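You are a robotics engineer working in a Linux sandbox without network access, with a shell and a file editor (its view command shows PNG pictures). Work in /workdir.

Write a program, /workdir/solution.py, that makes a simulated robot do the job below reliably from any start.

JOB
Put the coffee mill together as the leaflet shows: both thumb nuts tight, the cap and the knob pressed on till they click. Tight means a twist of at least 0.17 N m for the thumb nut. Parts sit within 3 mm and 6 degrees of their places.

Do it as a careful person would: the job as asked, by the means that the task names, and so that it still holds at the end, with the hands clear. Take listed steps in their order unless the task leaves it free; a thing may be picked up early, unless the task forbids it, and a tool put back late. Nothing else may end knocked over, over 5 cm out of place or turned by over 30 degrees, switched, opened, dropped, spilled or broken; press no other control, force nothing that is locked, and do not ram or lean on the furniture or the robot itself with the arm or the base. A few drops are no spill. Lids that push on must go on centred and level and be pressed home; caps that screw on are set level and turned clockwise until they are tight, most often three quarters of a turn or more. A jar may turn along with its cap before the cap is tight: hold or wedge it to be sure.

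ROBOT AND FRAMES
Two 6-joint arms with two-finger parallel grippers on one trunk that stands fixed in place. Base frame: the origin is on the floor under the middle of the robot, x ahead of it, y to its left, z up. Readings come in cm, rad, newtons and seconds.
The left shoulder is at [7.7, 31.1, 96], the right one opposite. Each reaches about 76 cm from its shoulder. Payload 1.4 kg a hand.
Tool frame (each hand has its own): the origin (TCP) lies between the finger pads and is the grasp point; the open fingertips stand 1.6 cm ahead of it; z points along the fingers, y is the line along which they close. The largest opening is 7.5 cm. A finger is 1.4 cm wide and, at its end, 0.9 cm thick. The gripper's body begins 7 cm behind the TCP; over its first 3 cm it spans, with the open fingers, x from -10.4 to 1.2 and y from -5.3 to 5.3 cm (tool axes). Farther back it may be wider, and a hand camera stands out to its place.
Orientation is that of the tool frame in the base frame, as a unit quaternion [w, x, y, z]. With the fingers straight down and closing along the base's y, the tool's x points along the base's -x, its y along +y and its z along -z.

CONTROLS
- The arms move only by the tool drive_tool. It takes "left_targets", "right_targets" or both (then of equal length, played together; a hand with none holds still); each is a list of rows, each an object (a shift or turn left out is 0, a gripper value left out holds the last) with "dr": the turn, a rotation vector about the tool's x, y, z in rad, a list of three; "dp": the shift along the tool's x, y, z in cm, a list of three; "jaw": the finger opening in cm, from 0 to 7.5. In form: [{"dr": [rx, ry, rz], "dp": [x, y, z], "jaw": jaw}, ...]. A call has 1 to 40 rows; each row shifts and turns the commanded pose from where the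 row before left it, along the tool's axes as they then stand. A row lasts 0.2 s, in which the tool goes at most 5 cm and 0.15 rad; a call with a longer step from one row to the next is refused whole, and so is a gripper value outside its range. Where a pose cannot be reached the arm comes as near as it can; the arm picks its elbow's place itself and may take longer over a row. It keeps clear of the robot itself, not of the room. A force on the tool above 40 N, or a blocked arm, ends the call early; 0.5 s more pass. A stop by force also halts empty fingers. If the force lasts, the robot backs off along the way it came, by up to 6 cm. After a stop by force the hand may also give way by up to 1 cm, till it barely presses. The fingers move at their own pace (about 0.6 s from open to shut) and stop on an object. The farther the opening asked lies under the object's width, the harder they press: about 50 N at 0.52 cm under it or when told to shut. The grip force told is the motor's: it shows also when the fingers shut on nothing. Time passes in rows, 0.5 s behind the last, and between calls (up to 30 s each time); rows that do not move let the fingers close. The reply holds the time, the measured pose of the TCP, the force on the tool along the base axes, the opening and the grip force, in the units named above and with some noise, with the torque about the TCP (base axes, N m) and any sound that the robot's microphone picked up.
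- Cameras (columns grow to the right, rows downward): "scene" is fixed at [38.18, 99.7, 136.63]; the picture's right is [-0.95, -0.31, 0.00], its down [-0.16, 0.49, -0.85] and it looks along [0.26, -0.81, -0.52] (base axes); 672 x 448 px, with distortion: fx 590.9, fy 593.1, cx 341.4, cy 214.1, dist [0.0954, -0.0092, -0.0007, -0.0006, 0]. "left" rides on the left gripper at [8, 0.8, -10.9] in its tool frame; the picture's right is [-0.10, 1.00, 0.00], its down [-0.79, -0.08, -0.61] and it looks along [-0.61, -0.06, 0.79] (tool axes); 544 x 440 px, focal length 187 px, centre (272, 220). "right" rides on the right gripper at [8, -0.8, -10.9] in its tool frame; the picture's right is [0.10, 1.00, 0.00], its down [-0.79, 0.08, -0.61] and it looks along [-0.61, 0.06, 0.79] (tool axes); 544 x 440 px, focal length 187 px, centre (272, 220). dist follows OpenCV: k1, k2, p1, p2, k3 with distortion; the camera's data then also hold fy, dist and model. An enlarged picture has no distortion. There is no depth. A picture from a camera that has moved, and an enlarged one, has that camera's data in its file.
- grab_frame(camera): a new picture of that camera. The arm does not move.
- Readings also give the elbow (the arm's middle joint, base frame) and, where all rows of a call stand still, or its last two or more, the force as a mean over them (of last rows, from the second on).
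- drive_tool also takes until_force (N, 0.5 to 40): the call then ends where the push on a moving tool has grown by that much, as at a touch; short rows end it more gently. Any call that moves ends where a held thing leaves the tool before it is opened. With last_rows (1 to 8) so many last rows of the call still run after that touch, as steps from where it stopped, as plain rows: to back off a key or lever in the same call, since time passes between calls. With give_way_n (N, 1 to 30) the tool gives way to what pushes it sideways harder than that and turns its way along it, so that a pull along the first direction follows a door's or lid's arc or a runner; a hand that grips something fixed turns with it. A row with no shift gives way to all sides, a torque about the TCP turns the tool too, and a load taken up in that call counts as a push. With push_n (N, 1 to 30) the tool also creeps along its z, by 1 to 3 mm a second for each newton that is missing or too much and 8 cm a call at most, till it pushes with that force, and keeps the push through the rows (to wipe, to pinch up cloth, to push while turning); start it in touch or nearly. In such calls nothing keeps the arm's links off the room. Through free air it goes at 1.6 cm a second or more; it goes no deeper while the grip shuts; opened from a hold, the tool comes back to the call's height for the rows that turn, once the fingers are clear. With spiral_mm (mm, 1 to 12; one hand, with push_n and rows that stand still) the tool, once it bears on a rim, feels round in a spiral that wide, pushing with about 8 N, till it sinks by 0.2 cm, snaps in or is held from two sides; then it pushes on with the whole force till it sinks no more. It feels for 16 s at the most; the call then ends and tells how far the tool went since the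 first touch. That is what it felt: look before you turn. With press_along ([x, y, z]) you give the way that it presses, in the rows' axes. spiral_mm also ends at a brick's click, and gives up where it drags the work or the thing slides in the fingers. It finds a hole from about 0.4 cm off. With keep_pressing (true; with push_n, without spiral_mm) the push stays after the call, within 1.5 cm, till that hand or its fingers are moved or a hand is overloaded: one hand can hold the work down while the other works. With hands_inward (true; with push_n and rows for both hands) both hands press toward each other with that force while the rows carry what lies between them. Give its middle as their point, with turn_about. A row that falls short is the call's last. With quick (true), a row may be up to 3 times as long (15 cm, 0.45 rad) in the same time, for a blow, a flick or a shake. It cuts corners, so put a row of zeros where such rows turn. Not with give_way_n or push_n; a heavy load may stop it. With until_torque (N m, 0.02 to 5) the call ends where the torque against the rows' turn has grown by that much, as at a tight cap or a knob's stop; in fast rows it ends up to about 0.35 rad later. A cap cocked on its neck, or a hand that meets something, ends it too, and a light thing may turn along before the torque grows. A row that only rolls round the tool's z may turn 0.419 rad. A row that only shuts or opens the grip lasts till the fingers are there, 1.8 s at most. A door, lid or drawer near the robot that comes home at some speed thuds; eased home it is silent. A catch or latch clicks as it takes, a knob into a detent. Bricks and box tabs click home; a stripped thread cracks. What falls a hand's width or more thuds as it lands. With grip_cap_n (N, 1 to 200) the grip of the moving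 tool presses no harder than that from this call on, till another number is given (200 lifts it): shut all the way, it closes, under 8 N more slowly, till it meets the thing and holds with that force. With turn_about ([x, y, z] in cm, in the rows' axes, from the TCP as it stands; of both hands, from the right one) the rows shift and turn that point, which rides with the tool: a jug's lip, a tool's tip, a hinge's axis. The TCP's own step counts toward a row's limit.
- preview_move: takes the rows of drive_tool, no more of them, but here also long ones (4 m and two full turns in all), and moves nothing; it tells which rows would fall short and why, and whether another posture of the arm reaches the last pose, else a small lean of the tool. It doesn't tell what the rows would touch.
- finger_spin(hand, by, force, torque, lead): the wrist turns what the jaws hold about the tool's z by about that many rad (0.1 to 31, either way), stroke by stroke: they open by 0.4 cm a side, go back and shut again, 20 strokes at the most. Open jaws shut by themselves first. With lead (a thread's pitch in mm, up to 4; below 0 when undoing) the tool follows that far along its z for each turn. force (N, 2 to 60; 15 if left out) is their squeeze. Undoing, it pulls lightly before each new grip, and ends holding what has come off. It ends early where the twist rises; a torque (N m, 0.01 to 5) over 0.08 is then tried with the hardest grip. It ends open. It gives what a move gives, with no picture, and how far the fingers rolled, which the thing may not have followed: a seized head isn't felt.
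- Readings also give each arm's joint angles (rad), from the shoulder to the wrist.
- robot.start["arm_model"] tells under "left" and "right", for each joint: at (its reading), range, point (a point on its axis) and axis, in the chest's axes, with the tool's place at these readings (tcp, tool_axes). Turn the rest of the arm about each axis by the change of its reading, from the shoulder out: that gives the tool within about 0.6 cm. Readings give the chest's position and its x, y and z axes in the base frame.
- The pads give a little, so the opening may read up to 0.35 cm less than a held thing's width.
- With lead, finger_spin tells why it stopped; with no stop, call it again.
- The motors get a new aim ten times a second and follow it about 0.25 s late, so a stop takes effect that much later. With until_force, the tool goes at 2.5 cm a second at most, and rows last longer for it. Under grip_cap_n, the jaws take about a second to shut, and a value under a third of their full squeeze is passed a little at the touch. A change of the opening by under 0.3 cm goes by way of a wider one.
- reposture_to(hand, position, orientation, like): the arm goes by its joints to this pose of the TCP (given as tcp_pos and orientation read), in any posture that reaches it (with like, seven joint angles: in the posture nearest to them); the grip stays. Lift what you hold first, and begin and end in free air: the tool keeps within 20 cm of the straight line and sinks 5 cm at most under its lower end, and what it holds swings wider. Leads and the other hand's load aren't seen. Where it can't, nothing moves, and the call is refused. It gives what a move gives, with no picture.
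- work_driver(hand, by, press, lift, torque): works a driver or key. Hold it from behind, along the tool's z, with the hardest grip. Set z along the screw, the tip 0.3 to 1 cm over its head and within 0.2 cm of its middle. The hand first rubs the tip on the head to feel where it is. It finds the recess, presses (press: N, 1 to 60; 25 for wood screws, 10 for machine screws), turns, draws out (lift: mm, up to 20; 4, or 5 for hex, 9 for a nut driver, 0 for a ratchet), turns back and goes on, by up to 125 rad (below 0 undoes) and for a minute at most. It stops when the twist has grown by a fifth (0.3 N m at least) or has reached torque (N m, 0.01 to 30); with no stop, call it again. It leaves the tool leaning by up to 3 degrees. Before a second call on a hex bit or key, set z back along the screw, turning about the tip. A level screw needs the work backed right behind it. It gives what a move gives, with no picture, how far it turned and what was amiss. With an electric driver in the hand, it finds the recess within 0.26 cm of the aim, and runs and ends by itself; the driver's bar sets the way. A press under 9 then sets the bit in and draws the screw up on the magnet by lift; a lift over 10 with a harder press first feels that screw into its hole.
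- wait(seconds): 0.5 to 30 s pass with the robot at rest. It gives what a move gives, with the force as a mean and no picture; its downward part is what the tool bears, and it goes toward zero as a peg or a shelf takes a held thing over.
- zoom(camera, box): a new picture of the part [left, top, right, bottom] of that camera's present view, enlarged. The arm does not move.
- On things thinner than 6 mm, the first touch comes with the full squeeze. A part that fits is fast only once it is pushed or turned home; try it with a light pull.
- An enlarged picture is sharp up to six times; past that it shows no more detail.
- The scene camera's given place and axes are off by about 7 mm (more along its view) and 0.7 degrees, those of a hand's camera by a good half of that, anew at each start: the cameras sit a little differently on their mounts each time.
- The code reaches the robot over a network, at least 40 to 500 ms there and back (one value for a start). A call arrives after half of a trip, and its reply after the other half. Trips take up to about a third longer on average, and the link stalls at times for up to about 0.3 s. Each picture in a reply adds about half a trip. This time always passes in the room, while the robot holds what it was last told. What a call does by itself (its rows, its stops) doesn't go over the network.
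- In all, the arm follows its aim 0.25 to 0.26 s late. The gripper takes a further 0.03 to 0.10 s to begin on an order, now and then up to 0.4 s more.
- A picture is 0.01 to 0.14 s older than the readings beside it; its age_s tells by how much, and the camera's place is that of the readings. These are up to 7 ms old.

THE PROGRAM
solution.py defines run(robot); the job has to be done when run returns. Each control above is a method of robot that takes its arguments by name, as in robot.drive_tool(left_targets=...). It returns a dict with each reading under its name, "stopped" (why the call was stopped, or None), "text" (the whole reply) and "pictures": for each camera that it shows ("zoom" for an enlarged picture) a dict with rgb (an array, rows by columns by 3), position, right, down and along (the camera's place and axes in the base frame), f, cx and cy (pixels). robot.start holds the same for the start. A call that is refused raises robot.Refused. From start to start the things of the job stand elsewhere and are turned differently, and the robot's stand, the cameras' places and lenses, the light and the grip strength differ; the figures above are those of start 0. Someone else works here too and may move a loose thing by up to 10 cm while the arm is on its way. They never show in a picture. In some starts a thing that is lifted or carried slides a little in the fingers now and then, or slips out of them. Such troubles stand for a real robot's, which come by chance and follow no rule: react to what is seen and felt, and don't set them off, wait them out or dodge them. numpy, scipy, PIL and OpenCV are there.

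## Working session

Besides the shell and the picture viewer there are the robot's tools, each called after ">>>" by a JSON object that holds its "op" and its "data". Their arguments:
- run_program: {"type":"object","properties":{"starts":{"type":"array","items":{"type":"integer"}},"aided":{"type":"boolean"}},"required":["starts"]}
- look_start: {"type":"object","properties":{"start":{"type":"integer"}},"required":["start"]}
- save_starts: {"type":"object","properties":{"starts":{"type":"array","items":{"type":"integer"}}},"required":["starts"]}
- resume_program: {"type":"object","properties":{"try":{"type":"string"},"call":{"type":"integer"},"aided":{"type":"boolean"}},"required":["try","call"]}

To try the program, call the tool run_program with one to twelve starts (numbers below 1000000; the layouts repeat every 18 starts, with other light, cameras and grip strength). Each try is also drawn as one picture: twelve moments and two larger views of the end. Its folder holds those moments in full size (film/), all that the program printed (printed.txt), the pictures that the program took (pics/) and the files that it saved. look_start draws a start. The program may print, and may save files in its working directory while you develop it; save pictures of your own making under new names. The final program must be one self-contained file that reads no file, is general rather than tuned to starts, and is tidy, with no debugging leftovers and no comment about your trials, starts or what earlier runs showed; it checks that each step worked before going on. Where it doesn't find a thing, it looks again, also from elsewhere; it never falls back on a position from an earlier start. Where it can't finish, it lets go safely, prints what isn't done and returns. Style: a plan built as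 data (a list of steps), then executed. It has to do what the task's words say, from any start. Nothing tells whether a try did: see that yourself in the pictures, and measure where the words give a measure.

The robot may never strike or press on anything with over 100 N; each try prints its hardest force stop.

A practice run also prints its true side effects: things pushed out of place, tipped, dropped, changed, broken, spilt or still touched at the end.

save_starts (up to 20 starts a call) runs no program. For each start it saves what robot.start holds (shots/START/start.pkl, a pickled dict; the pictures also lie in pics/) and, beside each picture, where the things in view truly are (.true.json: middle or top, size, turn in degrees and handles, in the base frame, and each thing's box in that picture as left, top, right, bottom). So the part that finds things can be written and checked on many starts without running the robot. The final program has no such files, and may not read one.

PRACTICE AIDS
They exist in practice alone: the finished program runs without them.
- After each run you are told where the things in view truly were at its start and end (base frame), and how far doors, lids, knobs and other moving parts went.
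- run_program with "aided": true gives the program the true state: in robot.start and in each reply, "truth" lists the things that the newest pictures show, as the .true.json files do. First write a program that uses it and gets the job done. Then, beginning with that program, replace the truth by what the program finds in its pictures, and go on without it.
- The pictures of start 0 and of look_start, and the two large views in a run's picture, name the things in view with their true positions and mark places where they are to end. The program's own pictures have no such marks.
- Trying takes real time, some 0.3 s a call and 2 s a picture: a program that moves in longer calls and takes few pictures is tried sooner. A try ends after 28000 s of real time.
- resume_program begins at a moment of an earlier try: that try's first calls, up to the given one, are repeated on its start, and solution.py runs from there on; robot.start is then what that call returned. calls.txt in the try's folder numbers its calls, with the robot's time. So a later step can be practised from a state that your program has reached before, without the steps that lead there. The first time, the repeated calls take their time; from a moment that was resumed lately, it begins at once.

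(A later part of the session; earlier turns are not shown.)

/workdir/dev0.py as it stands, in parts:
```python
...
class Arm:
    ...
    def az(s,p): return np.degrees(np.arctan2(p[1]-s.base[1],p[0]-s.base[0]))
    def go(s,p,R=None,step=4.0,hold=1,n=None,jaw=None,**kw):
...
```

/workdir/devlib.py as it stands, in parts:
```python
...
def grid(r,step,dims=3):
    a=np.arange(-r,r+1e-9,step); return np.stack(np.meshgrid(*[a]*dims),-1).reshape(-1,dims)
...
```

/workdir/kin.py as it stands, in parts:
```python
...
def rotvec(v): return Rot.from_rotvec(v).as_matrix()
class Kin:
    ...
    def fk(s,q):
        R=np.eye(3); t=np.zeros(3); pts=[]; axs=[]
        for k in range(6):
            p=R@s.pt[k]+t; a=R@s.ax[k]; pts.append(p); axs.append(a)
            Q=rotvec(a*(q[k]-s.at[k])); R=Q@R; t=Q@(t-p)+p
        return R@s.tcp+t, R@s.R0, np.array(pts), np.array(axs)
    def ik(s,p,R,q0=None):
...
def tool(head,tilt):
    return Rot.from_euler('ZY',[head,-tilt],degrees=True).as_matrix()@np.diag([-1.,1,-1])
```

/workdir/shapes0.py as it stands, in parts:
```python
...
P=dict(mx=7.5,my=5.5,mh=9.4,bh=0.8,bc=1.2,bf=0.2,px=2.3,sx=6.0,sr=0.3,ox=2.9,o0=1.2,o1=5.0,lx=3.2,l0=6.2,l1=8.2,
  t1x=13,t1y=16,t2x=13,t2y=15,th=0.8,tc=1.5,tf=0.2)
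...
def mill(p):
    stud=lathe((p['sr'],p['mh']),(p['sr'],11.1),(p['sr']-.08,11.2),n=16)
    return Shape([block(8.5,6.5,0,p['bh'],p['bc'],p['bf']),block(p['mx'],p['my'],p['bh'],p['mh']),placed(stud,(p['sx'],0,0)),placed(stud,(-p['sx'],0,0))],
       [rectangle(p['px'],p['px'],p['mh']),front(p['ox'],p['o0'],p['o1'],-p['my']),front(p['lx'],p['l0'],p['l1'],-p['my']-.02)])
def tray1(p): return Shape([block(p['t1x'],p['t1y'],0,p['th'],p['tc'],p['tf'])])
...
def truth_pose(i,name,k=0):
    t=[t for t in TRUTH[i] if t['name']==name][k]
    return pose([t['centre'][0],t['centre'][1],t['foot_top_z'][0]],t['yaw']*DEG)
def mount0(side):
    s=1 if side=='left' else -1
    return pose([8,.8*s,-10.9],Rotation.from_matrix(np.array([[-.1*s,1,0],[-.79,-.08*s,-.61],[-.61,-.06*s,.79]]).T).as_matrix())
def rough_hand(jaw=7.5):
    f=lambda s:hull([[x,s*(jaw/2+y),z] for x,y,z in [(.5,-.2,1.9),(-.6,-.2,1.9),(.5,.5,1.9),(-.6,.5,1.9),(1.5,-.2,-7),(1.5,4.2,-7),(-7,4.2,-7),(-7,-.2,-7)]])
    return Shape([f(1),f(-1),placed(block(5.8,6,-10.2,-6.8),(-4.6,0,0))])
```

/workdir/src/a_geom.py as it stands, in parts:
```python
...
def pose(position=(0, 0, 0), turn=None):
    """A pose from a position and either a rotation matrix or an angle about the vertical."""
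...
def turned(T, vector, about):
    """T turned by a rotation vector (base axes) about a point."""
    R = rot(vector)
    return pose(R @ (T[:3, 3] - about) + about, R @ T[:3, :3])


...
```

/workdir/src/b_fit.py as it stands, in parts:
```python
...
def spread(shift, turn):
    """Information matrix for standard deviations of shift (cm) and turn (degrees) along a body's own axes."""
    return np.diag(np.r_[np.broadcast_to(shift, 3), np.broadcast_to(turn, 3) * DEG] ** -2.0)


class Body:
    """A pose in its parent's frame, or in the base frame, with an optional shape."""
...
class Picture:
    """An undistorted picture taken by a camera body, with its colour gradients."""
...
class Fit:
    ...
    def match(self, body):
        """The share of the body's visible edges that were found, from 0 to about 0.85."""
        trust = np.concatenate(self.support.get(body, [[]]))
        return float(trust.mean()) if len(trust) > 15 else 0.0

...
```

View /workdir/pics/a.png

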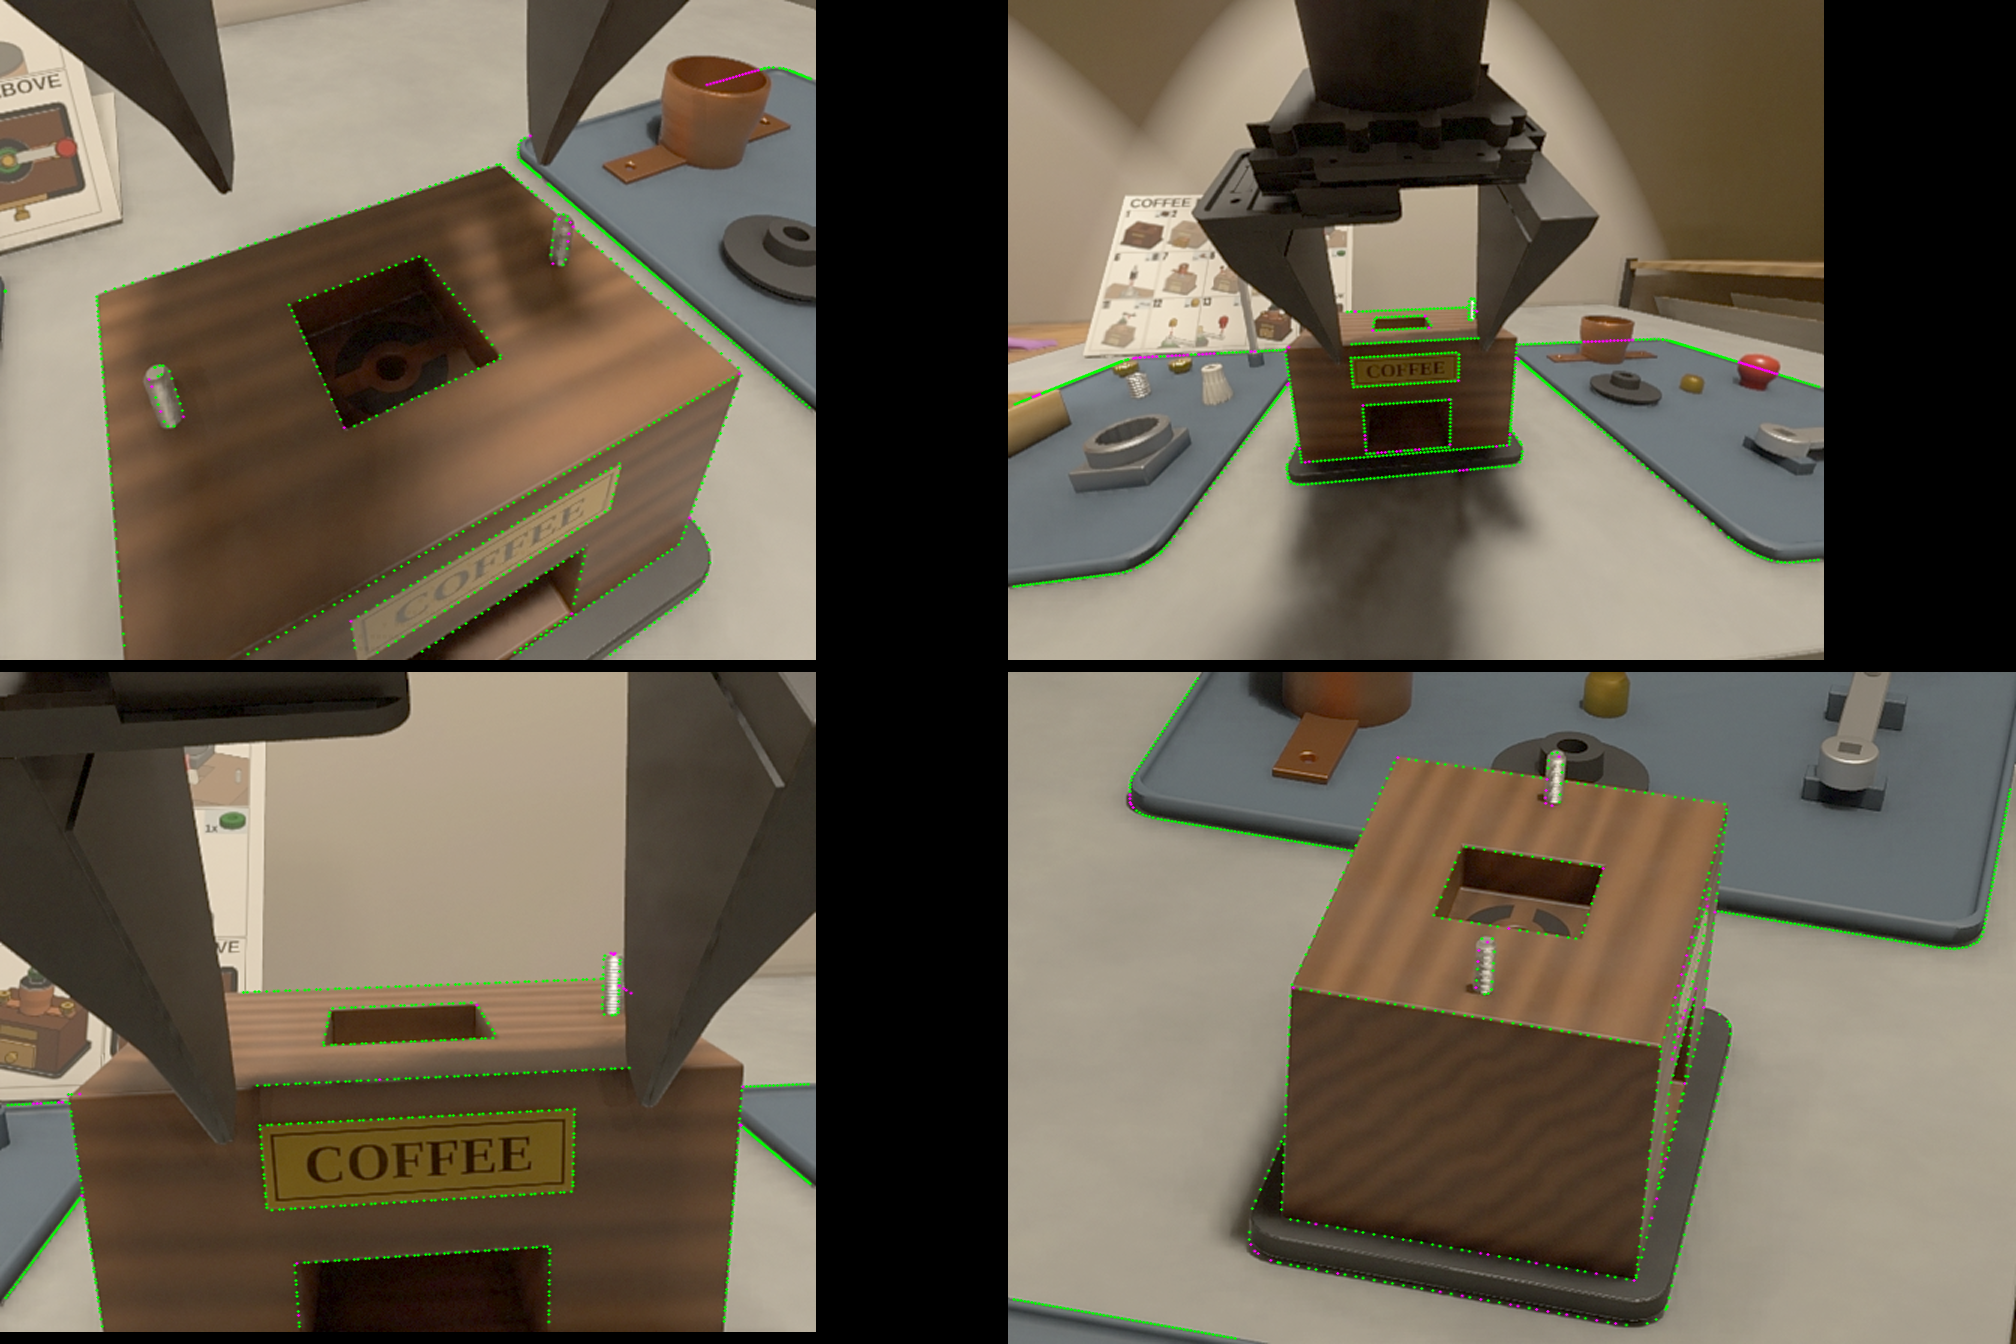

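```bash
cd /workdir; cat > solution.py <<'EOF'
import sys; sys.path.insert(0,'/workdir')
from dev0 import *
import pickle, io, contextlib
def run(robot):
    t0=time.time()
    rng=np.random.default_rng(1); log=[]
    L=Arm(robot,'left'); R=Arm(robot,'right')
    def snap(A):
        r=robot.grab_frame(camera=A.h); log.append((A.h,{k:v for k,v in A.last.items() if k!='pictures'},r['pictures'][A.h],A.cp.copy(),A.cR.copy()))
    with contextlib.redirect_stdout(io.StringIO()):
      R.go([30,-35,98],tool(0,20)); L.go([35,35,98],tool(0,20))
      for A,ys in ((L,(0,45)),(R,(-30,8))):
        n=0
        while n<16:
            p=np.array([rng.uniform(36,55),rng.uniform(*ys),rng.uniform(90,101)]); R_=tool(A.az(p)+rng.uniform(-30,30),rng.uniform(10,45))
            q,e=A.K.ik(p+[1.5,0,1.5],R_)
            if e>.05: continue
            n+=1
            A.go(p,R_); snap(A)
            if n%2==0:
                A.go(p+rng.uniform(-1,1,3)); snap(A)
        A.go([32,35*np.sign(A.base[1]),98],tool(0,20))
    pickle.dump((robot.start['arm_model'],log),open('log.pkl','wb'))
    print('wall',t0,time.time()-t0)
EOF
```

```text
(no output)
```

>>> {"op": "run_program", "data": {"starts": [0,1,2,4,6,9,12,15]}}

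```text
start 0: the program ran to its end; ended at 98 s after 100 calls; force stops 0; side effects: none; picture: runs/006_start0/film.png
truly, at the start (base frame, cm): coffee mill middle [51.6, 11.5, 79.6], turned -89.0 degrees; grounds cup middle [48.3, 44.3, 76.6], turned -88.0 degrees; mill spindle middle [67.1, 31.5, 81.4], turned -88.0 degrees; cone burr middle [57.6, 31.1, 76.3], turned -88.0 degrees; coil spring middle [59.3, 40.2, 75.7], turned -88.0 degrees; ring burr middle [47.6, 30.8, 76.0], turned -88.0 degrees; bean hopper middle [63.6, -16.3, 77.2], turned -91.0 degrees; hopper cover middle [53.7, -11.2, 75.5], turned -91.0 degrees; setting ring middle [43.5, -27.2, 75.1], turned -91.0 degrees; mill crank middle [43.6, -17.5, 76.8], turned -91.0 degrees; thumb nut middle [65.6, 46.9, 75.3], turned -88.0 degrees; thumb nut middle [65.8, 40.4, 75.3], turned -88.0 degrees; spindle cap middle [53.6, -18.7, 75.3], turned -91.0 degrees; crank knob middle [53.5, -25.7, 76.3], turned -91.0 degrees; duster middle [47.4, 62.4, 74.7]; burr tray middle [55.8, 38.1, 75.1], turned -88.0 degrees
truly, at the end (base frame, cm): coffee mill middle [51.6, 11.5, 79.6], turned -89.0 degrees; grounds cup middle [48.3, 44.3, 76.6], turned -88.0 degrees; mill spindle middle [67.1, 31.5, 81.4], turned -88.0 degrees; cone burr middle [57.6, 31.1, 76.3], turned -88.0 degrees; coil spring middle [59.3, 40.2, 75.7], turned -88.0 degrees; ring burr middle [47.6, 30.8, 76.0], turned -88.0 degrees; bean hopper middle [63.6, -16.3, 77.2], turned -91.0 degrees; hopper cover middle [53.7, -11.2, 75.5], turned -91.0 degrees; setting ring middle [43.5, -27.2, 75.1], turned -91.0 degrees; mill crank middle [43.6, -17.5, 76.8], turned -91.0 degrees; thumb nut middle [65.6, 46.9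, 75.3], turned -88.0 degrees; thumb nut middle [65.8, 40.4, 75.3], turned -88.0 degrees; spindle cap middle [53.6, -18.7, 75.3], turned -91.0 degrees; crank knob middle [53.5, -25.7, 76.3], turned -91.0 degrees; burr tray middle [55.8, 38.1, 75.1], turned -88.0 degrees; crank tray middle [53.6, -18.2, 74.9], turned -91.0 degrees
wall 1797838521.238391 170.29483294487

start 1: the program ran to its end; ended at 99 s after 100 calls; force stops 0; side effects: none; picture: runs/006_start1/film.png
truly, at the start (base frame, cm): coffee mill middle [54.9, 15.1, 79.6], turned -83.0 degrees; grounds cup middle [46.3, 46.3, 76.6], turned -88.0 degrees; mill spindle middle [65.2, 33.5, 81.4], turned -88.0 degrees; cone burr middle [55.7, 33.2, 76.3], turned -88.0 degrees; coil spring middle [57.3, 42.2, 75.7], turned -88.0 degrees; ring burr middle [45.7, 32.7, 76.0], turned -88.0 degrees; bean hopper middle [64.0, -13.4, 77.2], turned -84.0 degrees; hopper cover middle [53.5, -9.4, 75.5], turned -84.0 degrees; setting ring middle [45.2, -26.6, 75.1], turned -84.0 degrees; mill crank middle [44.2, -16.9, 76.8], turned -84.0 degrees; thumb nut middle [63.6, 49.0, 75.3], turned -88.0 degrees; thumb nut middle [63.8, 42.5, 75.3], turned -88.0 degrees; spindle cap middle [54.3, -16.9, 75.3], turned -84.0 degrees; crank knob middle [55.0, -23.9, 76.3], turned -84.0 degrees; duster middle [47.4, 62.4, 74.7]; burr tray middle [53.9, 40.1, 75.1], turned -88.0 degrees
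truly, at the end (base frame, cm): coffee mill middle [54.9, 15.1, 79.6], turned -83.0 degrees; grounds cup middle [46.3, 46.3, 76.6], turned -88.0 degrees; mill spindle middle [65.2, 33.5, 81.4], turned -88.0 degrees; cone burr middle [55.7, 33.2, 76.3], turned -88.0 degrees; coil spring middle [57.3, 42.2, 75.7], turned -88.0 degrees; ring burr middle [45.7, 32.7, 76.0], turned -88.0 degrees; bean hopper middle [64.0, -13.4, 77.2], turned -84.0 degrees; hopper cover middle [53.5, -9.4, 75.5], turned -84.0 degrees; setting ring middle [45.2, -26.6, 75.1], turned -84.0 degrees; mill crank middle [44.2, -16.9, 76.8], turned -84.0 degrees; thumb nut middle [63.6, 49.0, 75.3], turned -88.0 degrees; thumb nut middle [63.8, 42.5, 75.3], turned -88.0 degrees; spindle cap middle [54.3, -16.9, 75.3], turned -84.0 degrees; crank knob middle [55.0, -23.9, 76.3], turned -84.0 degrees; burr tray middle [53.9, 40.1, 75.1], turned -88.0 degrees; crank tray middle [54.2, -16.4, 74.9], turned -84.0 degrees
wall 1797838520.8499124 166.95566821098328

start 2: the program ran to its end; ended at 102 s after 100 calls; force stops 0; side effects: none; picture: runs/006_start2/film.png
truly, at the start (base frame, cm): coffee mill middle [51.9, 13.8, 79.6], turned -100.0 degrees; grounds cup middle [43.6, 45.3, 76.6], turned -91.0 degrees; mill spindle middle [61.6, 31.3, 81.4], turned -91.0 degrees; cone burr middle [52.1, 31.6, 76.3], turned -91.0 degrees; coil spring middle [54.3, 40.5, 75.7], turned -91.0 degrees; ring burr middle [42.1, 31.8, 76.0], turned -91.0 degrees; bean hopper middle [60.1, -15.5, 77.2], turned -90.0 degrees; hopper cover middle [50.1, -10.6, 75.5], turned -90.0 degrees; setting ring middle [40.1, -26.8, 75.1], turned -90.0 degrees; mill crank middle [40.1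, -17.1, 76.8], turned -90.0 degrees; thumb nut middle [61.0, 46.9, 75.3], turned -91.0 degrees; thumb nut middle [60.8, 40.4, 75.3], turned -91.0 degrees; spindle cap middle [50.1, -18.1, 75.3], turned -90.0 degrees; crank knob middle [50.1, -25.1, 76.3], turned -90.0 degrees; duster middle [42.4, 62.4, 74.7]; burr tray middle [50.8, 38.6, 75.1], turned -91.0 degrees
truly, at the end (base frame, cm): coffee mill middle [51.9, 13.8, 79.6], turned -100.0 degrees; grounds cup middle [43.6, 45.3, 76.6], turned -91.0 degrees; mill spindle middle [61.6, 31.3, 81.4], turned -91.0 degrees; cone burr middle [52.1, 31.6, 76.3], turned -91.0 degrees; coil spring middle [54.3, 40.5, 75.7], turned -91.0 degrees; ring burr middle [42.1, 31.8, 76.0], turned -91.0 degrees; bean hopper middle [60.1, -15.5, 77.2], turned -90.0 degrees; hopper cover middle [50.1, -10.6, 75.5], turned -90.0 degrees; setting ring middle [40.1, -26.8, 75.1], turned -90.0 degrees; mill crank middle [40.1, -17.1, 76.8], turned -90.0 degrees; thumb nut middle [61.0, 46.9, 75.3], turned -91.0 degrees; thumb nut middle [60.8, 40.4, 75.3], turned -91.0 degrees; spindle cap middle [50.1, -18.1, 75.3], turned -90.0 degrees; crank knob middle [50.1, -25.1, 76.3], turned -90.0 degrees; burr tray middle [50.8, 38.6, 75.1], turned -91.0 degrees; crank tray middle [50.1, -17.6, 74.9], turned -90.0 degrees
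wall 1797838492.3972178 174.20126509666443

start 4: the program ran to its end; ended at 113 s after 100 calls; force stops 0; side effects: none; picture: runs/006_start4/film.png
truly, at the start (base frame, cm): coffee mill middle [52.1, 9.3, 79.6], turned -81.0 degrees; grounds cup middle [41.0, 43.4, 76.6], turned -85.0 degrees; mill spindle middle [60.6, 31.7, 81.4], turned -85.0 degrees; cone burr middle [51.1, 30.8, 76.3], turned -85.0 degrees; coil spring middle [52.3, 39.9, 75.7], turned -85.0 degrees; ring burr middle [41.1, 29.9, 76.0], turned -85.0 degrees; bean hopper middle [59.8, -13.0, 77.2], turned -87.0 degrees; hopper cover middle [49.6, -8.5, 75.5], turned -87.0 degrees; setting ring middle [40.5, -25.3, 75.1], turned -87.0 degrees; mill crank middle [40.0, -15.6, 76.8], turned -87.0 degrees; thumb nut middle [58.1, 47.0, 75.3], turned -85.0 degrees; thumb nut middle [58.7, 40.5, 75.3], turned -85.0 degrees; spindle cap middle [50.0, -16.0, 75.3], turned -87.0 degrees; crank knob middle [50.4, -23.0, 76.3], turned -87.0 degrees; duster middle [42.4, 62.4, 74.7]; burr tray middle [49.0, 37.6, 75.1], turned -85.0 degrees
truly, at the end (base frame, cm): coffee mill middle [52.1, 9.3, 79.6], turned -81.0 degrees; grounds cup middle [41.0, 43.4, 76.6], turned -85.0 degrees; mill spindle middle [60.6, 31.7, 81.4], turned -85.0 degrees; cone burr middle [51.1, 30.8, 76.3], turned -85.0 degrees; coil spring middle [52.3, 39.9, 75.7], turned -85.0 degrees; ring burr middle [41.1, 29.9, 76.0], turned -85.0 degrees; bean hopper middle [59.8, -13.0, 77.2], turned -87.0 degrees; hopper cover middle [49.6, -8.5, 75.5], turned -87.0 degrees; setting ring middle [40.5, -25.3, 75.1], turned -87.0 degrees; mill crank middle [40.0, -15.6, 76.8], turned -87.0 degrees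; thumb nut middle [58.1, 47.0, 75.3], turned -85.0 degrees; thumb nut middle [58.7, 40.5, 75.3], turned -85.0 degrees; spindle cap middle [50.0, -16.0, 75.3], turned -87.0 degrees; crank knob middle [50.4, -23.0, 76.3], turned -87.0 degrees; burr tray middle [49.0, 37.6, 75.1], turned -85.0 degrees; crank tray middle [50.0, -15.5, 74.9], turned -87.0 degrees
wall 1797838522.1051166 179.4008810520172

start 6: the program ran to its end; ended at 93 s after 100 calls; force stops 0; side effects: none; picture: runs/006_start6/film.png
truly, at the start (base frame, cm): coffee mill middle [54.9, 4.8, 79.6], turned -117.0 degrees; grounds cup middle [46.3, 41.3, 76.6], turned -91.0 degrees; mill spindle middle [64.4, 27.6, 81.4], turned -91.0 degrees; cone burr middle [54.9, 27.7, 76.3], turned -91.0 degrees; coil spring middle [57.0, 36.7, 75.7], turned -91.0 degrees; ring burr middle [44.9, 27.8, 76.0], turned -91.0 degrees; bean hopper middle [64.4, -20.1, 77.2], turned -85.0 degrees; hopper cover middle [54.0, -16.0, 75.5], turned -85.0 degrees; setting ring middle [45.5, -33.1, 75.1], turned -85.0 degrees; mill crank middle [44.7, -23.4, 76.8], turned -85.0 degrees; thumb nut middle [63.6, 43.1, 75.3], turned -91.0 degrees; thumb nut middle [63.5, 36.6, 75.3], turned -91.0 degrees; spindle cap middle [54.7, -23.5, 75.3], turned -85.0 degrees; crank knob middle [55.3, -30.5, 76.3], turned -85.0 degrees; duster middle [47.4, 57.4, 74.7]; burr tray middle [53.5, 34.7, 75.1], turned -91.0 degrees
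truly, at the end (base frame, cm): coffee mill middle [54.9, 4.8, 79.6], turned -117.0 degrees; grounds cup middle [46.3, 41.3, 76.6], turned -91.0 degrees; mill spindle middle [64.4, 27.6, 81.4], turned -91.0 degrees; cone burr middle [54.9, 27.7, 76.3], turned -91.0 degrees; coil spring middle [57.0, 36.7, 75.7], turned -91.0 degrees; ring burr middle [44.9, 27.8, 76.0], turned -91.0 degrees; bean hopper middle [64.4, -20.1, 77.2], turned -85.0 degrees; hopper cover middle [54.0, -16.0, 75.5], turned -85.0 degrees; setting ring middle [45.5, -33.1, 75.1], turned -85.0 degrees; mill crank middle [44.7, -23.4, 76.8], turned -85.0 degrees; thumb nut middle [63.6, 43.1, 75.3], turned -91.0 degrees; thumb nut middle [63.5, 36.6, 75.3], turned -91.0 degrees; spindle cap middle [54.7, -23.5, 75.3], turned -85.0 degrees; crank knob middle [55.3, -30.5, 76.3], turned -85.0 degrees; burr tray middle [53.5, 34.7, 75.1], turned -91.0 degrees; crank tray middle [54.7, -23.0, 74.9], turned -85.0 degrees
wall 1797838491.6008282 163.3719606399536

start 9: the program ran to its end; ended at 84 s after 100 calls; force stops 0; side effects: none; picture: runs/006_start9/film.png
truly, at the start (base frame, cm): coffee mill middle [51.3, 11.3, 79.6], turned -83.0 degrees; grounds cup middle [43.2, 45.2, 76.6], turned -89.0 degrees; mill spindle middle [61.8, 32.0, 81.4], turned -89.0 degrees; cone burr middle [52.3, 31.9, 76.3], turned -89.0 degrees; coil spring middle [54.1, 40.9, 75.7], turned -89.0 degrees; ring burr middle [42.3, 31.7, 76.0], turned -89.0 degrees; bean hopper middle [60.9, -16.4, 77.2], turned -92.0 degrees; hopper cover middle [51.1, -11.0, 75.5], turned -92.0 degrees; setting ring middle [40.5, -26.8, 75.1], turned -92.0 degrees; mill crank middle [40.8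, -17.1, 76.8], turned -92.0 degrees; thumb nut middle [60.5, 47.5, 75.3], turned -89.0 degrees; thumb nut middle [60.6, 41.0, 75.3], turned -89.0 degrees; spindle cap middle [50.8, -18.5, 75.3], turned -92.0 degrees; crank knob middle [50.5, -25.5, 76.3], turned -92.0 degrees; burr tray middle [50.6, 38.8, 75.1], turned -89.0 degrees; crank tray middle [50.8, -18.0, 74.9], turned -92.0 degrees
truly, at the end (base frame, cm): coffee mill middle [51.3, 11.3, 79.6], turned -83.0 degrees; grounds cup middle [43.2, 45.2, 76.6], turned -89.0 degrees; mill spindle middle [61.8, 32.0, 81.4], turned -89.0 degrees; cone burr middle [52.3, 31.9, 76.3], turned -89.0 degrees; coil spring middle [54.1, 40.9, 75.7], turned -89.0 degrees; ring burr middle [42.3, 31.7, 76.0], turned -89.0 degrees; bean hopper middle [60.9, -16.4, 77.2], turned -92.0 degrees; hopper cover middle [51.1, -11.0, 75.5], turned -92.0 degrees; setting ring middle [40.5, -26.8, 75.1], turned -92.0 degrees; mill crank middle [40.8, -17.1, 76.8], turned -92.0 degrees; thumb nut middle [60.5, 47.5, 75.3], turned -89.0 degrees; thumb nut middle [60.6, 41.0, 75.3], turned -89.0 degrees; spindle cap middle [50.8, -18.5, 75.3], turned -92.0 degrees; crank knob middle [50.5, -25.5, 76.3], turned -92.0 degrees; burr tray middle [50.6, 38.8, 75.1], turned -89.0 degrees; crank tray middle [50.8, -18.0, 74.9], turned -92.0 degrees
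wall 1797838488.8581493 164.0196897983551

start 12: the program ran to its end; ended at 100 s after 100 calls; force stops 0; side effects: none; picture: runs/006_start12/film.png
truly, at the start (base frame, cm): coffee mill middle [51.2, 16.5, 79.6], turned -72.0 degrees; grounds cup middle [43.6, 50.3, 76.6], turned -91.0 degrees; mill spindle middle [61.8, 36.5, 81.4], turned -91.0 degrees; cone burr middle [52.3, 36.7, 76.3], turned -91.0 degrees; coil spring middle [54.4, 45.6, 75.7], turned -91.0 degrees; ring burr middle [42.3, 36.8, 76.0], turned -91.0 degrees; bean hopper middle [62.1, -11.1, 77.2], turned -95.0 degrees; hopper cover middle [52.6, -5.3, 75.5], turned -95.0 degrees; setting ring middle [41.2, -20.6, 75.1], turned -95.0 degrees; mill crank middle [42.1, -10.9, 76.8], turned -95.0 degrees; thumb nut middle [61.0, 52.0, 75.3], turned -91.0 degrees; thumb nut middle [60.9, 45.5, 75.3], turned -91.0 degrees; spindle cap middle [51.9, -12.8, 75.3], turned -95.0 degrees; crank knob middle [51.3, -19.7, 76.3], turned -95.0 degrees; duster middle [42.4, 67.4, 74.7]; burr tray middle [50.9, 43.7, 75.1], turned -91.0 degrees
truly, at the end (base frame, cm): coffee mill middle [51.2, 16.5, 79.6], turned -72.0 degrees; grounds cup middle [43.6, 50.3, 76.6], turned -91.0 degrees; mill spindle middle [61.8, 36.5, 81.4], turned -91.0 degrees; cone burr middle [52.3, 36.7, 76.3], turned -91.0 degrees; coil spring middle [54.4, 45.6, 75.7], turned -91.0 degrees; ring burr middle [42.3, 36.8, 76.0], turned -91.0 degrees; bean hopper middle [62.1, -11.1, 77.2], turned -95.0 degrees; hopper cover middle [52.6, -5.3, 75.5], turned -95.0 degrees; setting ring middle [41.2, -20.6, 75.1], turned -95.0 degrees; mill crank middle [42.1, -10.9, 76.8], turned -95.0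 degrees; thumb nut middle [61.0, 52.0, 75.3], turned -91.0 degrees; thumb nut middle [60.9, 45.5, 75.3], turned -91.0 degrees; spindle cap middle [51.9, -12.8, 75.3], turned -95.0 degrees; crank knob middle [51.3, -19.7, 76.3], turned -95.0 degrees; burr tray middle [50.9, 43.7, 75.1], turned -91.0 degrees; crank tray middle [52.0, -12.3, 74.9], turned -95.0 degrees
wall 1797838491.978443 170.55329370498657

start 15: the program ran to its end; ended at 123 s after 100 calls; force stops 0; side effects: none; picture: runs/006_start15/film.png
truly, at the start (base frame, cm): coffee mill middle [52.7, 4.5, 79.6], turned -80.0 degrees; grounds cup middle [46.4, 37.3, 76.6], turned -92.0 degrees; mill spindle middle [64.3, 23.3, 81.4], turned -92.0 degrees; cone burr middle [54.9, 23.6, 76.3], turned -92.0 degrees; coil spring middle [57.1, 32.5, 75.7], turned -92.0 degrees; ring burr middle [44.9, 23.9, 76.0], turned -92.0 degrees; bean hopper middle [64.4, -19.8, 77.2], turned -81.0 degrees; hopper cover middle [53.7, -16.4, 75.5], turned -81.0 degrees; setting ring middle [46.3, -33.9, 75.1], turned -81.0 degrees; mill crank middle [44.9, -24.3, 76.8], turned -81.0 degrees; thumb nut middle [63.8, 38.8, 75.3], turned -92.0 degrees; thumb nut middle [63.6, 32.3, 75.3], turned -92.0 degrees; spindle cap middle [54.9, -23.8, 75.3], turned -81.0 degrees; crank knob middle [56.0, -30.7, 76.3], turned -81.0 degrees; duster middle [47.4, 57.4, 74.7]; burr tray middle [53.6, 30.6, 75.1], turned -92.0 degrees
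truly, at the end (base frame, cm): coffee mill middle [52.7, 4.5, 79.6], turned -80.0 degrees; grounds cup middle [46.4, 37.3, 76.6], turned -92.0 degrees; mill spindle middle [64.3, 23.3, 81.4], turned -92.0 degrees; cone burr middle [54.9, 23.6, 76.3], turned -92.0 degrees; coil spring middle [57.1, 32.5, 75.7], turned -92.0 degrees; ring burr middle [44.9, 23.9, 76.0], turned -92.0 degrees; bean hopper middle [64.4, -19.8, 77.2], turned -81.0 degrees; hopper cover middle [53.7, -16.4, 75.5], turned -81.0 degrees; setting ring middle [46.3, -33.9, 75.1], turned -81.0 degrees; mill crank middle [44.9, -24.3, 76.8], turned -81.0 degrees; thumb nut middle [63.8, 38.8, 75.3], turned -92.0 degrees; thumb nut middle [63.6, 32.3, 75.3], turned -92.0 degrees; spindle cap middle [54.9, -23.8, 75.3], turned -81.0 degrees; crank knob middle [56.0, -30.7, 76.3], turned -81.0 degrees; burr tray middle [53.6, 30.6, 75.1], turned -92.0 degrees; crank tray middle [54.8, -23.3, 74.9], turned -81.0 degrees
wall 1797838517.5247316 186.97864294052124
```

```bash
cd /workdir; export OMP_NUM_THREADS=1 OPENBLAS_NUM_THREADS=1; cat >> shapes0.py <<'EOF'
TR={0:((55.8,38.1,-88),(53.6,-18.2,-91)),1:((53.9,40.1,-88),(54.2,-16.4,-84)),2:((50.8,38.6,-91),(50.1,-17.6,-90)),4:((49,37.6,-85),(50,-15.5,-87)),5:((48.3,35.4,-90),(48.1,-14.5,-88)),
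6:((53.5,34.7,-91),(54.7,-23,-85)),9:((50.6,38.8,-89),(50.8,-18,-92)),12:((50.9,43.7,-91),(52,-12.3,-95)),15:((53.6,30.6,-92),(54.8,-23.3,-81))}
P.update(pickle.load(open('/workdir/P1.pkl','rb')))
def furniture(i):
    return [Body('mill',mill(P),truth_pose(i,'coffee mill'))]+[Body('tray',tray1(P),pose([x,y,74],a*DEG)) for x,y,a in TR[i]]
RH=rough_hand()
def locate(p,bodies,side,wide=True):
    cam=p.camera; T0=cam.T.copy(); oth=bodies+[Body('hand',RH,inv(mount0(side)),cam)]
    best=None
    starts=[np.zeros(3)]+([np.array(v)*3.5*DEG for v in grid(1,1) if np.abs(v).sum()>0] if wide else [])
    for v in starts:
        cam.T=turned(T0,v,T0[:3,3])
        Fit([(p,b) for b in bodies],{cam:(T0,spread(1,3))},oth,width=2.0 if wide else .8)
        f=Fit([(p,b) for b in bodies],{cam:(T0,spread(1,3))},oth,width=.4)
        s=np.mean(np.concatenate([t for b in f.support.values() for t in b]))
        if best is None or s>best[0]: best=(s,cam.T.copy(),f)
        if s>0.72 and (f.match(bodies[0])>0.55): break
    cam.T=best[1]; return best[0],best[2]
EOF
cat > m2.py <<'EOF'
from shapes0 import *
for i in map(int,sys.argv[1:]):
    model,log=pickle.load(open(f'runs/006_start{i}/log.pkl','rb'))
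    B=furniture(i); out=[]; corr={}
    for side,r,d,cp,cR in log:
        T0=pose(d['position'],Rotation.from_matrix(np.array([d['right'],d['down'],d['along']]).T).as_matrix())
        cam=Body('cam',None,T0@corr.get(side,np.eye(4))); p=Picture(d,cam)
        s,f=locate(p,B,side)
        if s>0.7: corr[side]=inv(T0)@cam.T
        out.append(dict(side=side,q=np.array(r[side+'_joint angles']),T0=T0,T=cam.T.copy(),s=s,m=f.match(B[0]),F=r[side+'_wrist_force'],tq=r[side+'_ft_torque'],tcp=r[side+'_tcp_pos'],cp=cp,cR=cR,quat=r[side+'_orientation']))
    print(i,np.array([o['s'] for o in out]).min(),sum(o['s']<0.7 for o in out))
    pickle.dump((model,out),open(f'cal{i}.pkl','wb'))
EOF
(python m2.py 0 1 2 4 & python m2.py 6 9 12 15; wait) ; cat > m3.py <<'EOF'
from shapes0 import *
from kin import Kin
def design(K,o,side):
    q=o['q'][[0,1,3,4,5,6]]; p,R,pts,axs=K.fk(q); c=o['T0'][:3,3]; Rc=o['T0'][:3,:3]
    J=np.r_[np.cross(axs,c-pts).T,axs.T]
    M=np.zeros((6,6)); M[:3,:3]=Rc; M[3:,3:]=Rc
    # gravity torques of rough masses (N m)
    cms=[(pts[1]+pts[2])/2,(pts[2]+pts[3])/2,pts[3],(pts[5]+p)/2-4*R[:,2]]; ms=[1.2,1.0,.4,.9]; first=[1,2,3,5]
    tau=np.array([sum(m*np.cross(cm-pts[k],[0,0,-.0981])@axs[k] for cm,m,f in zip(cms,ms,first) if f>=k) for k in range(6)])
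    e=np.r_[o['T'][:3,3]-c,rotvec(o['T'][:3,:3]@Rc.T)]
    return J,M,tau,e,q
W=np.array([1,1,1,20,20,20.])
if __name__=='__main__':
  for i in (0,1,2,4,6,9,12,15):
    model,out=pickle.load(open(f'cal{i}.pkl','rb'))
    for side in ('left','right'):
        K=Kin(model[side],np.array([0,0,96.])); D=[design(K,o,side) for o in out if o['side']==side and o['s']>0.7 and o['m']>.5]
        res=[]
        for mode in (0,1):
            A=np.vstack([W[:,None]*np.c_[J,M,J*tau*mode] for J,M,tau,e,q in D]); b=np.concatenate([W*d[3] for d in D])
            pr=np.r_[[2*DEG]*6,[.25]*3,[.3*DEG]*3,[1*DEG]*6]
            x=np.linalg.solve(A.T@A/.05**2+np.diag(pr**-2),A.T@b/.05**2); r=(b-A@x).reshape(-1,6)/W
            res.append(np.r_[r.std(0)[:3],r.std(0)[3:]/DEG])
        print(i,side[0],len(D),res[0],res[1],'off',(x[:6]/DEG).round(1),'k',(x[13:17]/DEG).round(2),'cam',x[6:9].round(2))
EOF
python m3.py
```

```text
6 0.7326764882463139 0
9 0.7219101896384094 0
12 0.7495110774186746 0
15 0.7191144735432409 0
0 0.6893868695062393 1
1 0.668460555163637 1
2 0.751053628367915 0
4 0.7195398963317667 0
0 l 24 [0.17 0.36 0.31 0.65 0.52 0.33] [0.19 0.34 0.23 0.55 0.56 0.31] off [-0.7 -5.1  5.4 -2.3 -0.7  2. ] k [ 0.25 -0.57  2.41  3.15] cam [-0.61 -0.49  0.07]
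0 r 23 [0.25 0.23 0.13 0.38 0.16 0.27] [0.25 0.23 0.1  0.37 0.21 0.27] off [ 1.3  1.6 -2.3 -0.1  3.6 -4.9] k [-0.08  0.46 -0.75 -1.7 ] cam [ 0.26  0.73 -1.06]
1 l 24 [0.09 0.21 0.14 0.29 0.08 0.25] [0.1  0.21 0.06 0.24 0.14 0.24] off [ 0.9 -2.2  5.  -1.3  2.   0.7] k [ 0.1  -0.77  1.41  1.19] cam [-0.08  0.06 -0.81]
1 r 23 [0.17 0.48 0.23 0.3  0.24 0.17] [0.17 0.47 0.17 0.29 0.3  0.17] off [-1.1  1.7 -7.9  1.8  1.4  2. ] k [-0.09  1.84 -2.17 -0.67] cam [ 0.52  0.96 -0.52]
2 l 24 [0.15 0.4  0.27 0.44 0.21 0.25] [0.16 0.4  0.14 0.37 0.31 0.26] off [ -0.4   2.9 -10.9   2.6  -0.4  -1.1] k [-0.12  2.   -2.62 -2.34] cam [0.28 0.05 0.65]
2 r 24 [0.14 0.21 0.18 0.39 0.21 0.17] [0.11 0.21 0.13 0.33 0.23 0.17] off [ 1.2 -3.6  3.8 -2.6  1.3  1.8] k [ 0.22 -0.48  1.63  1.55] cam [ 0.46 -0.07 -0.14]
4 l 23 [0.11 0.23 0.21 0.43 0.13 0.18] [0.12 0.21 0.09 0.36 0.25 0.17] off [ 0.5 -3.2  6.2 -2.2  0.5 -2.5] k [ 0.16 -1.01  2.41  1.83] cam [-0.34 -0.79 -0.57]
4 r 24 [0.19 0.18 0.16 0.28 0.25 0.2 ] [0.17 0.18 0.16 0.28 0.2  0.2 ] off [ 0.6 -1.5 -0.1 -1.8  1.3 -0.4] k [ 0.09  0.27 -0.   -0.18] cam [-0.16  0.05 -0.16]
6 l 23 [0.11 0.44 0.43 0.56 0.18 0.18] [0.16 0.42 0.16 0.35 0.4  0.15] off [-0.1 -5.3 13.3 -3.  -1.8 -2.5] k [ 0.28 -2.54  4.82  4.45] cam [ 0.24 -0.64  0.82]
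6 r 24 [0.21 0.2  0.14 0.34 0.21 0.2 ] [0.21 0.2  0.1  0.33 0.25 0.2 ] off [ 0.8  2.1 -3.2 -0.   1.8 -6.9] k [-0.1   0.6  -0.96 -1.61] cam [-0.27  0.97 -0.42]
9 l 24 [0.12 0.11 0.08 0.28 0.15 0.2 ] [0.12 0.11 0.07 0.28 0.14 0.21] off [ 0.  -0.1 -1.5 -0.1  0.1 -1. ] k [ 0.    0.47 -0.5  -0.38] cam [-0.07  0.11 -0.3 ]
9 r 24 [0.15 0.15 0.11 0.19 0.2  0.19] [0.14 0.16 0.11 0.19 0.17 0.19] off [ 0.  -0.6  0.5 -1.3  1.3 -0.3] k [ 0.04  0.16 -0.4  -0.03] cam [ 0.1  -0.   -0.95]
12 l 24 [0.16 0.15 0.17 0.35 0.08 0.25] [0.15 0.14 0.11 0.29 0.18 0.25] off [-1.4 -2.7 -1.  -0.1 -2.8  2.1] k [0.18 0.26 1.48 1.38] cam [-0.02 -0.8  -0.95]
12 r 24 [0.21 0.33 0.19 0.31 0.2  0.21] [0.21 0.32 0.13 0.29 0.25 0.22] off [ 0.5  2.8 -5.9  1.2  2.9 -0.4] k [-0.15  1.02 -1.65 -1.12] cam [ 0.09  0.21 -1.09]
15 l 23 [0.08 0.28 0.21 0.35 0.1  0.2 ] [0.09 0.28 0.09 0.32 0.22 0.21] off [ 0.   1.9 -6.6  1.2  1.3 -1.6] k [-0.11  1.37 -2.07 -1.66] cam [-0.13  0.32  0.73]
15 r 24 [0.1  0.28 0.14 0.22 0.19 0.19] [0.1  0.28 0.1  0.21 0.2  0.19] off [-0.8  1.4 -6.2  1.9  0.1  0.7] k [-0.03  1.17 -0.87  0.24] cam [-0.54  0.27  0.16]
```

```bash
cd /workdir; export OMP_NUM_THREADS=1; python - <<'EOF'
from m3 import *
for i,side in ((6,'left'),(9,'left')):
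    model,out=pickle.load(open(f'cal{i}.pkl','rb'))
    for o in out:
        if o['side']!=side: continue
        t0=o['T0']@inv(mount0(side)); t=o['T']@inv(mount0(side))
        print(np.array(o['tcp']).round(0),o['q'][[0,1,3,4,5,6]],'dp',(t-t0)[:3,3],'rw',(rotvec(t[:3,:3]@t0[:3,:3].T)/DEG).round(1),'rt',(rotvec(t0[:3,:3].T@t[:3,:3])/DEG).round(1),round(o['s'],2),round(o['m'],2))
EOF
```

```text
[45. 42. 92.] [-0.29  0.41  1.57  0.85  1.73  0.45] dp [-0.01  0.94  0.62] rw [ 0.5 -4.6 -3.1] rt [ 3.7 -3.6  1.9] 0.86 0.0
[44. 37. 95.] [-0.19  0.43  1.42  1.09  1.58  0.06] dp [0.44 0.85 0.47] rw [ 0.  -4.9 -2.3] rt [ 1.7 -4.8  2. ] 0.83 0.8
[44. 37. 94.] [-0.19  0.45  1.41  1.1   1.59  0.05] dp [0.44 0.85 0.42] rw [-0.  -4.9 -2.3] rt [ 1.7 -4.8  2. ] 0.82 0.78
[50. 14. 95.] [ 0.33  0.59  1.18  0.99  1.42 -0.37] dp [ 0.57 -0.59  0.75] rw [-1.6 -4.8 -2.5] rt [-0.8 -4.7  3.1] 0.76 0.76
[40. 12. 98.] [ 0.46  0.18  1.64  0.87  1.45 -0.24] dp [ 0.47 -0.97  0.93] rw [-2.  -4.5 -2.7] rt [-0.1 -4.7  3.1] 0.81 0.8
[40. 13. 99.] [ 0.44  0.18  1.63  0.89  1.45 -0.26] dp [ 0.42 -1.08  0.91] rw [-1.9 -4.6 -2.8] rt [-0.2 -4.7  3.3] 0.8 0.8
[46. 13. 92.] [0.45 0.41 1.59 0.72 1.81 0.48] dp [ 0.29 -0.3   0.72] rw [-1.4 -3.6 -2.6] rt [ 2.7 -3.5  1.5] 0.78 0.77
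[39. 28. 99.] [ 0.1  -0.28  2.16  0.53  1.69  0.12] dp [ 0.12 -0.09  1.59] rw [ 0.6 -4.6 -2.7] rt [ 1.7 -4.7  2.2] 0.82 0.8
[38. 28. 99.] [ 0.1  -0.32  2.19  0.53  1.68  0.12] dp [ 0.12 -0.05  1.62] rw [ 0.5 -4.6 -2.8] rt [ 1.7 -4.6  2.2] 0.82 0.81
[37. 29. 99.] [0.05 0.   1.76 1.04 1.61 0.1 ] dp [ 0.41 -0.    0.68] rw [-0.5 -5.  -2.7] rt [ 1.6 -5.   2.3] 0.81 0.8
[52. 23. 96.] [0.15 0.74 0.87 1.26 1.63 0.25] dp [0.46 0.23 0.5 ] rw [-1.1 -4.5 -2.5] rt [ 2.2 -4.3  2. ] 0.82 0.8
[53. 23. 96.] [0.14 0.78 0.79 1.31 1.63 0.25] dp [0.36 0.01 0.41] rw [-1.2 -4.5 -2.7] rt [ 2.3 -4.3  2.2] 0.82 0.8
[39. 36. 91.] [-0.29 -0.07  2.24  0.37  1.24 -0.43] dp [0.14 0.34 1.44] rw [ 1.7 -5.7 -2.4] rt [-0.9 -5.1  3.8] 0.78 0.72
[48. 33. 99.] [-0.07  0.49  1.15  1.2   1.5  -0.23] dp [0.56 0.32 0.63] rw [-0.3 -5.3 -2.5] rt [ 0.2 -5.2  2.6] 0.81 0.79
[ 48.  33. 100.] [-0.07  0.51  1.08  1.25  1.5  -0.23] dp [0.54 0.11 0.65] rw [-0.2 -5.3 -2.7] rt [ 0.2 -5.2  2.8] 0.82 0.79
[ 39.  22. 100.] [ 0.23 -0.05  1.85  0.82  1.52 -0.09] dp [ 0.45 -0.42  1.17] rw [-0.8 -4.9 -2.7] rt [ 0.6 -4.9  2.8] 0.82 0.8
[ 36.  30. 100.] [ 0.1  -0.31  2.11  0.69  1.86  0.34] dp [0.16 0.03 1.47] rw [ 0.2 -3.9 -3.1] rt [ 2.8 -3.7  1.6] 0.82 0.79
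[ 37.  30. 100.] [ 0.12 -0.31  2.1   0.7   1.87  0.36] dp [0.18 0.16 1.45] rw [ 0.2 -3.9 -2.7] rt [ 2.6 -3.7  1.3] 0.84 0.82
[40. 37. 91.] [-0.21  0.22  1.85  0.8   1.67  0.34] dp [0.21 0.83 0.58] rw [ 0.1 -4.7 -2.7] rt [ 3.1 -4.1  1.9] 0.81 0.76
[43. 15. 98.] [ 0.37  0.28  1.52  0.94  1.44 -0.33] dp [ 0.56 -0.78  0.81] rw [-1.8 -4.7 -2.5] rt [-0.6 -4.8  3. ] 0.8 0.8
[42. 14. 97.] [ 0.39  0.28  1.54  0.94  1.44 -0.32] dp [ 0.58 -0.84  0.77] rw [-1.9 -4.6 -2.6] rt [-0.6 -4.7  3.1] 0.8 0.79
[38. 28. 94.] [ 0.1  -0.13  2.14  0.58  1.72  0.23] dp [ 0.16 -0.04  1.2 ] rw [-0.1 -4.5 -2.9] rt [ 2.3 -4.4  2. ] 0.81 0.79
[44. 39. 97.] [-0.21  0.28  1.55  0.95  1.71  0.31] dp [0.17 0.71 0.82] rw [ 0.7 -4.6 -2.8] rt [ 2.7 -4.3  1.9] 0.79 0.67
[44. 39. 98.] [-0.2   0.28  1.51  0.99  1.71  0.33] dp [0.14 0.88 0.83] rw [ 0.6 -4.5 -2.5] rt [ 2.7 -4.1  1.6] 0.79 0.69
[45. 42. 92.] [-0.28  0.41  1.58  0.83  1.74  0.46] dp [-0.32 -0.3  -0.08] rw [-0.5  0.8 -1.4] rt [0.3 0.9 1.4] 0.85 0.77
[44. 37. 95.] [-0.19  0.43  1.42  1.09  1.59  0.06] dp [-0.35  0.03  0.05] rw [ 0.1  0.7 -0.8] rt [-0.1  0.6  0.8] 0.84 0.81
[44. 37. 94.] [-0.19  0.45  1.41  1.09  1.59  0.06] dp [-0.36 -0.01  0.07] rw [ 0.1  0.7 -0.8] rt [-0.1  0.6  0.8] 0.84 0.82
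[51. 14. 95.] [ 0.33  0.61  1.16  0.98  1.42 -0.36] dp [-0.13  0.43 -0.19] rw [ 1.1  0.3 -0.7] rt [-0.2  0.9  0.9] 0.79 0.75
[40. 12. 98.] [ 0.47  0.18  1.65  0.87  1.45 -0.23] dp [-0.14  0.41 -0.25] rw [ 1.3  0.2 -0.7] rt [-0.4  1.   0.9] 0.79 0.76
[41. 13. 98.] [ 0.44  0.18  1.63  0.88  1.45 -0.25] dp [-0.27  0.26 -0.21] rw [ 1.3  0.1 -0.9] rt [-0.4  0.9  1.2] 0.79 0.76
[46. 13. 92.] [0.45 0.41 1.6  0.72 1.8  0.48] dp [-0.32  0.27 -0.26] rw [ 1.3  0.6 -0.7] rt [-0.9  0.5  1.3] 0.81 0.77
[38. 28. 99.] [ 0.1  -0.28  2.17  0.54  1.68  0.13] dp [-0.41 -0.1  -0.36] rw [ 1.1  0.6 -0.8] rt [-0.3  0.5  1.3] 0.82 0.8
[38. 28. 99.] [ 0.1  -0.32  2.19  0.54  1.68  0.13] dp [-0.4  -0.09 -0.36] rw [ 1.1  0.6 -0.8] rt [-0.3  0.6  1.4] 0.82 0.79
[37. 29. 99.] [0.04 0.   1.76 1.04 1.61 0.1 ] dp [-0.46 -0.1  -0.06] rw [ 0.7  0.5 -1. ] rt [-0.4  0.4  1.2] 0.83 0.81
[52. 23. 96.] [0.15 0.72 0.9  1.25 1.63 0.25] dp [-0.33  0.15 -0.04] rw [ 0.8  0.7 -0.7] rt [-0.6  0.6  0.9] 0.81 0.78
[53. 23. 97.] [0.14 0.78 0.79 1.31 1.63 0.25] dp [-0.32 -0.11 -0.04] rw [ 0.8  0.7 -0.9] rt [-0.6  0.6  1.1] 0.79 0.76
[40. 36. 92.] [-0.29 -0.07  2.24  0.37  1.24 -0.44] dp [-0.51 -0.2  -0.39] rw [ 0.5  0.2 -0.4] rt [-0.   0.3  0.6] 0.82 0.8
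[48. 32. 99.] [-0.06  0.48  1.17  1.19  1.5  -0.23] dp [-0.32  0.07 -0.04] rw [ 0.4  0.4 -0.8] rt [-0.1  0.5  0.8] 0.8 0.76
[ 48.  33. 100.] [-0.07  0.5   1.09  1.24  1.5  -0.23] dp [-0.32 -0.16 -0.05] rw [ 0.4  0.5 -1. ] rt [-0.   0.5  1.1] 0.8 0.77
[ 39.  22. 100.] [ 0.23 -0.05  1.84  0.83  1.52 -0.08] dp [-0.33  0.26 -0.23] rw [ 1.   0.4 -0.8] rt [-0.3  0.7  1.1] 0.82 0.78
[ 36.  30. 100.] [ 0.1  -0.32  2.12  0.69  1.85  0.35] dp [-0.43 -0.21 -0.3 ] rw [ 0.9  0.9 -1.1] rt [-0.2  0.6  1.6] 0.82 0.79
[ 37.  30. 100.] [ 0.11 -0.31  2.1   0.69  1.87  0.36] dp [-0.46  0.01 -0.24] rw [ 0.9  0.8 -0.7] rt [-0.4  0.5  1.2] 0.82 0.79
[40. 37. 91.] [-0.21  0.23  1.85  0.8   1.67  0.34] dp [-0.39 -0.24  0.06] rw [ 0.1  0.7 -1.2] rt [-0.1  0.5  1.3] 0.83 0.78
[43. 14. 98.] [ 0.37  0.29  1.51  0.94  1.43 -0.32] dp [-0.15  0.43 -0.07] rw [ 1.1  0.2 -0.7] rt [-0.4  0.9  0.9] 0.79 0.74
[42. 14. 97.] [ 0.39  0.29  1.54  0.94  1.43 -0.31] dp [-0.12  0.4  -0.26] rw [ 1.2  0.4 -0.7] rt [-0.2  1.1  0.9] 0.79 0.77
[38. 28. 94.] [ 0.1  -0.13  2.15  0.58  1.72  0.23] dp [-0.48 -0.13 -0.22] rw [ 0.9  0.8 -1. ] rt [-0.3  0.6  1.3] 0.81 0.8
[44. 39. 97.] [-0.21  0.27  1.56  0.94  1.7   0.31] dp [-0.8  -0.16 -0.02] rw [-0.1  0.4 -0.8] rt [0.2 0.4 0.8] 0.82 0.78
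[44. 39. 98.] [-0.2   0.27  1.52  0.99  1.7   0.33] dp [-0.4  -0.09 -0.03] rw [ 0.1  0.8 -0.8] rt [-0.2  0.7  1. ] 0.82 0.78
```

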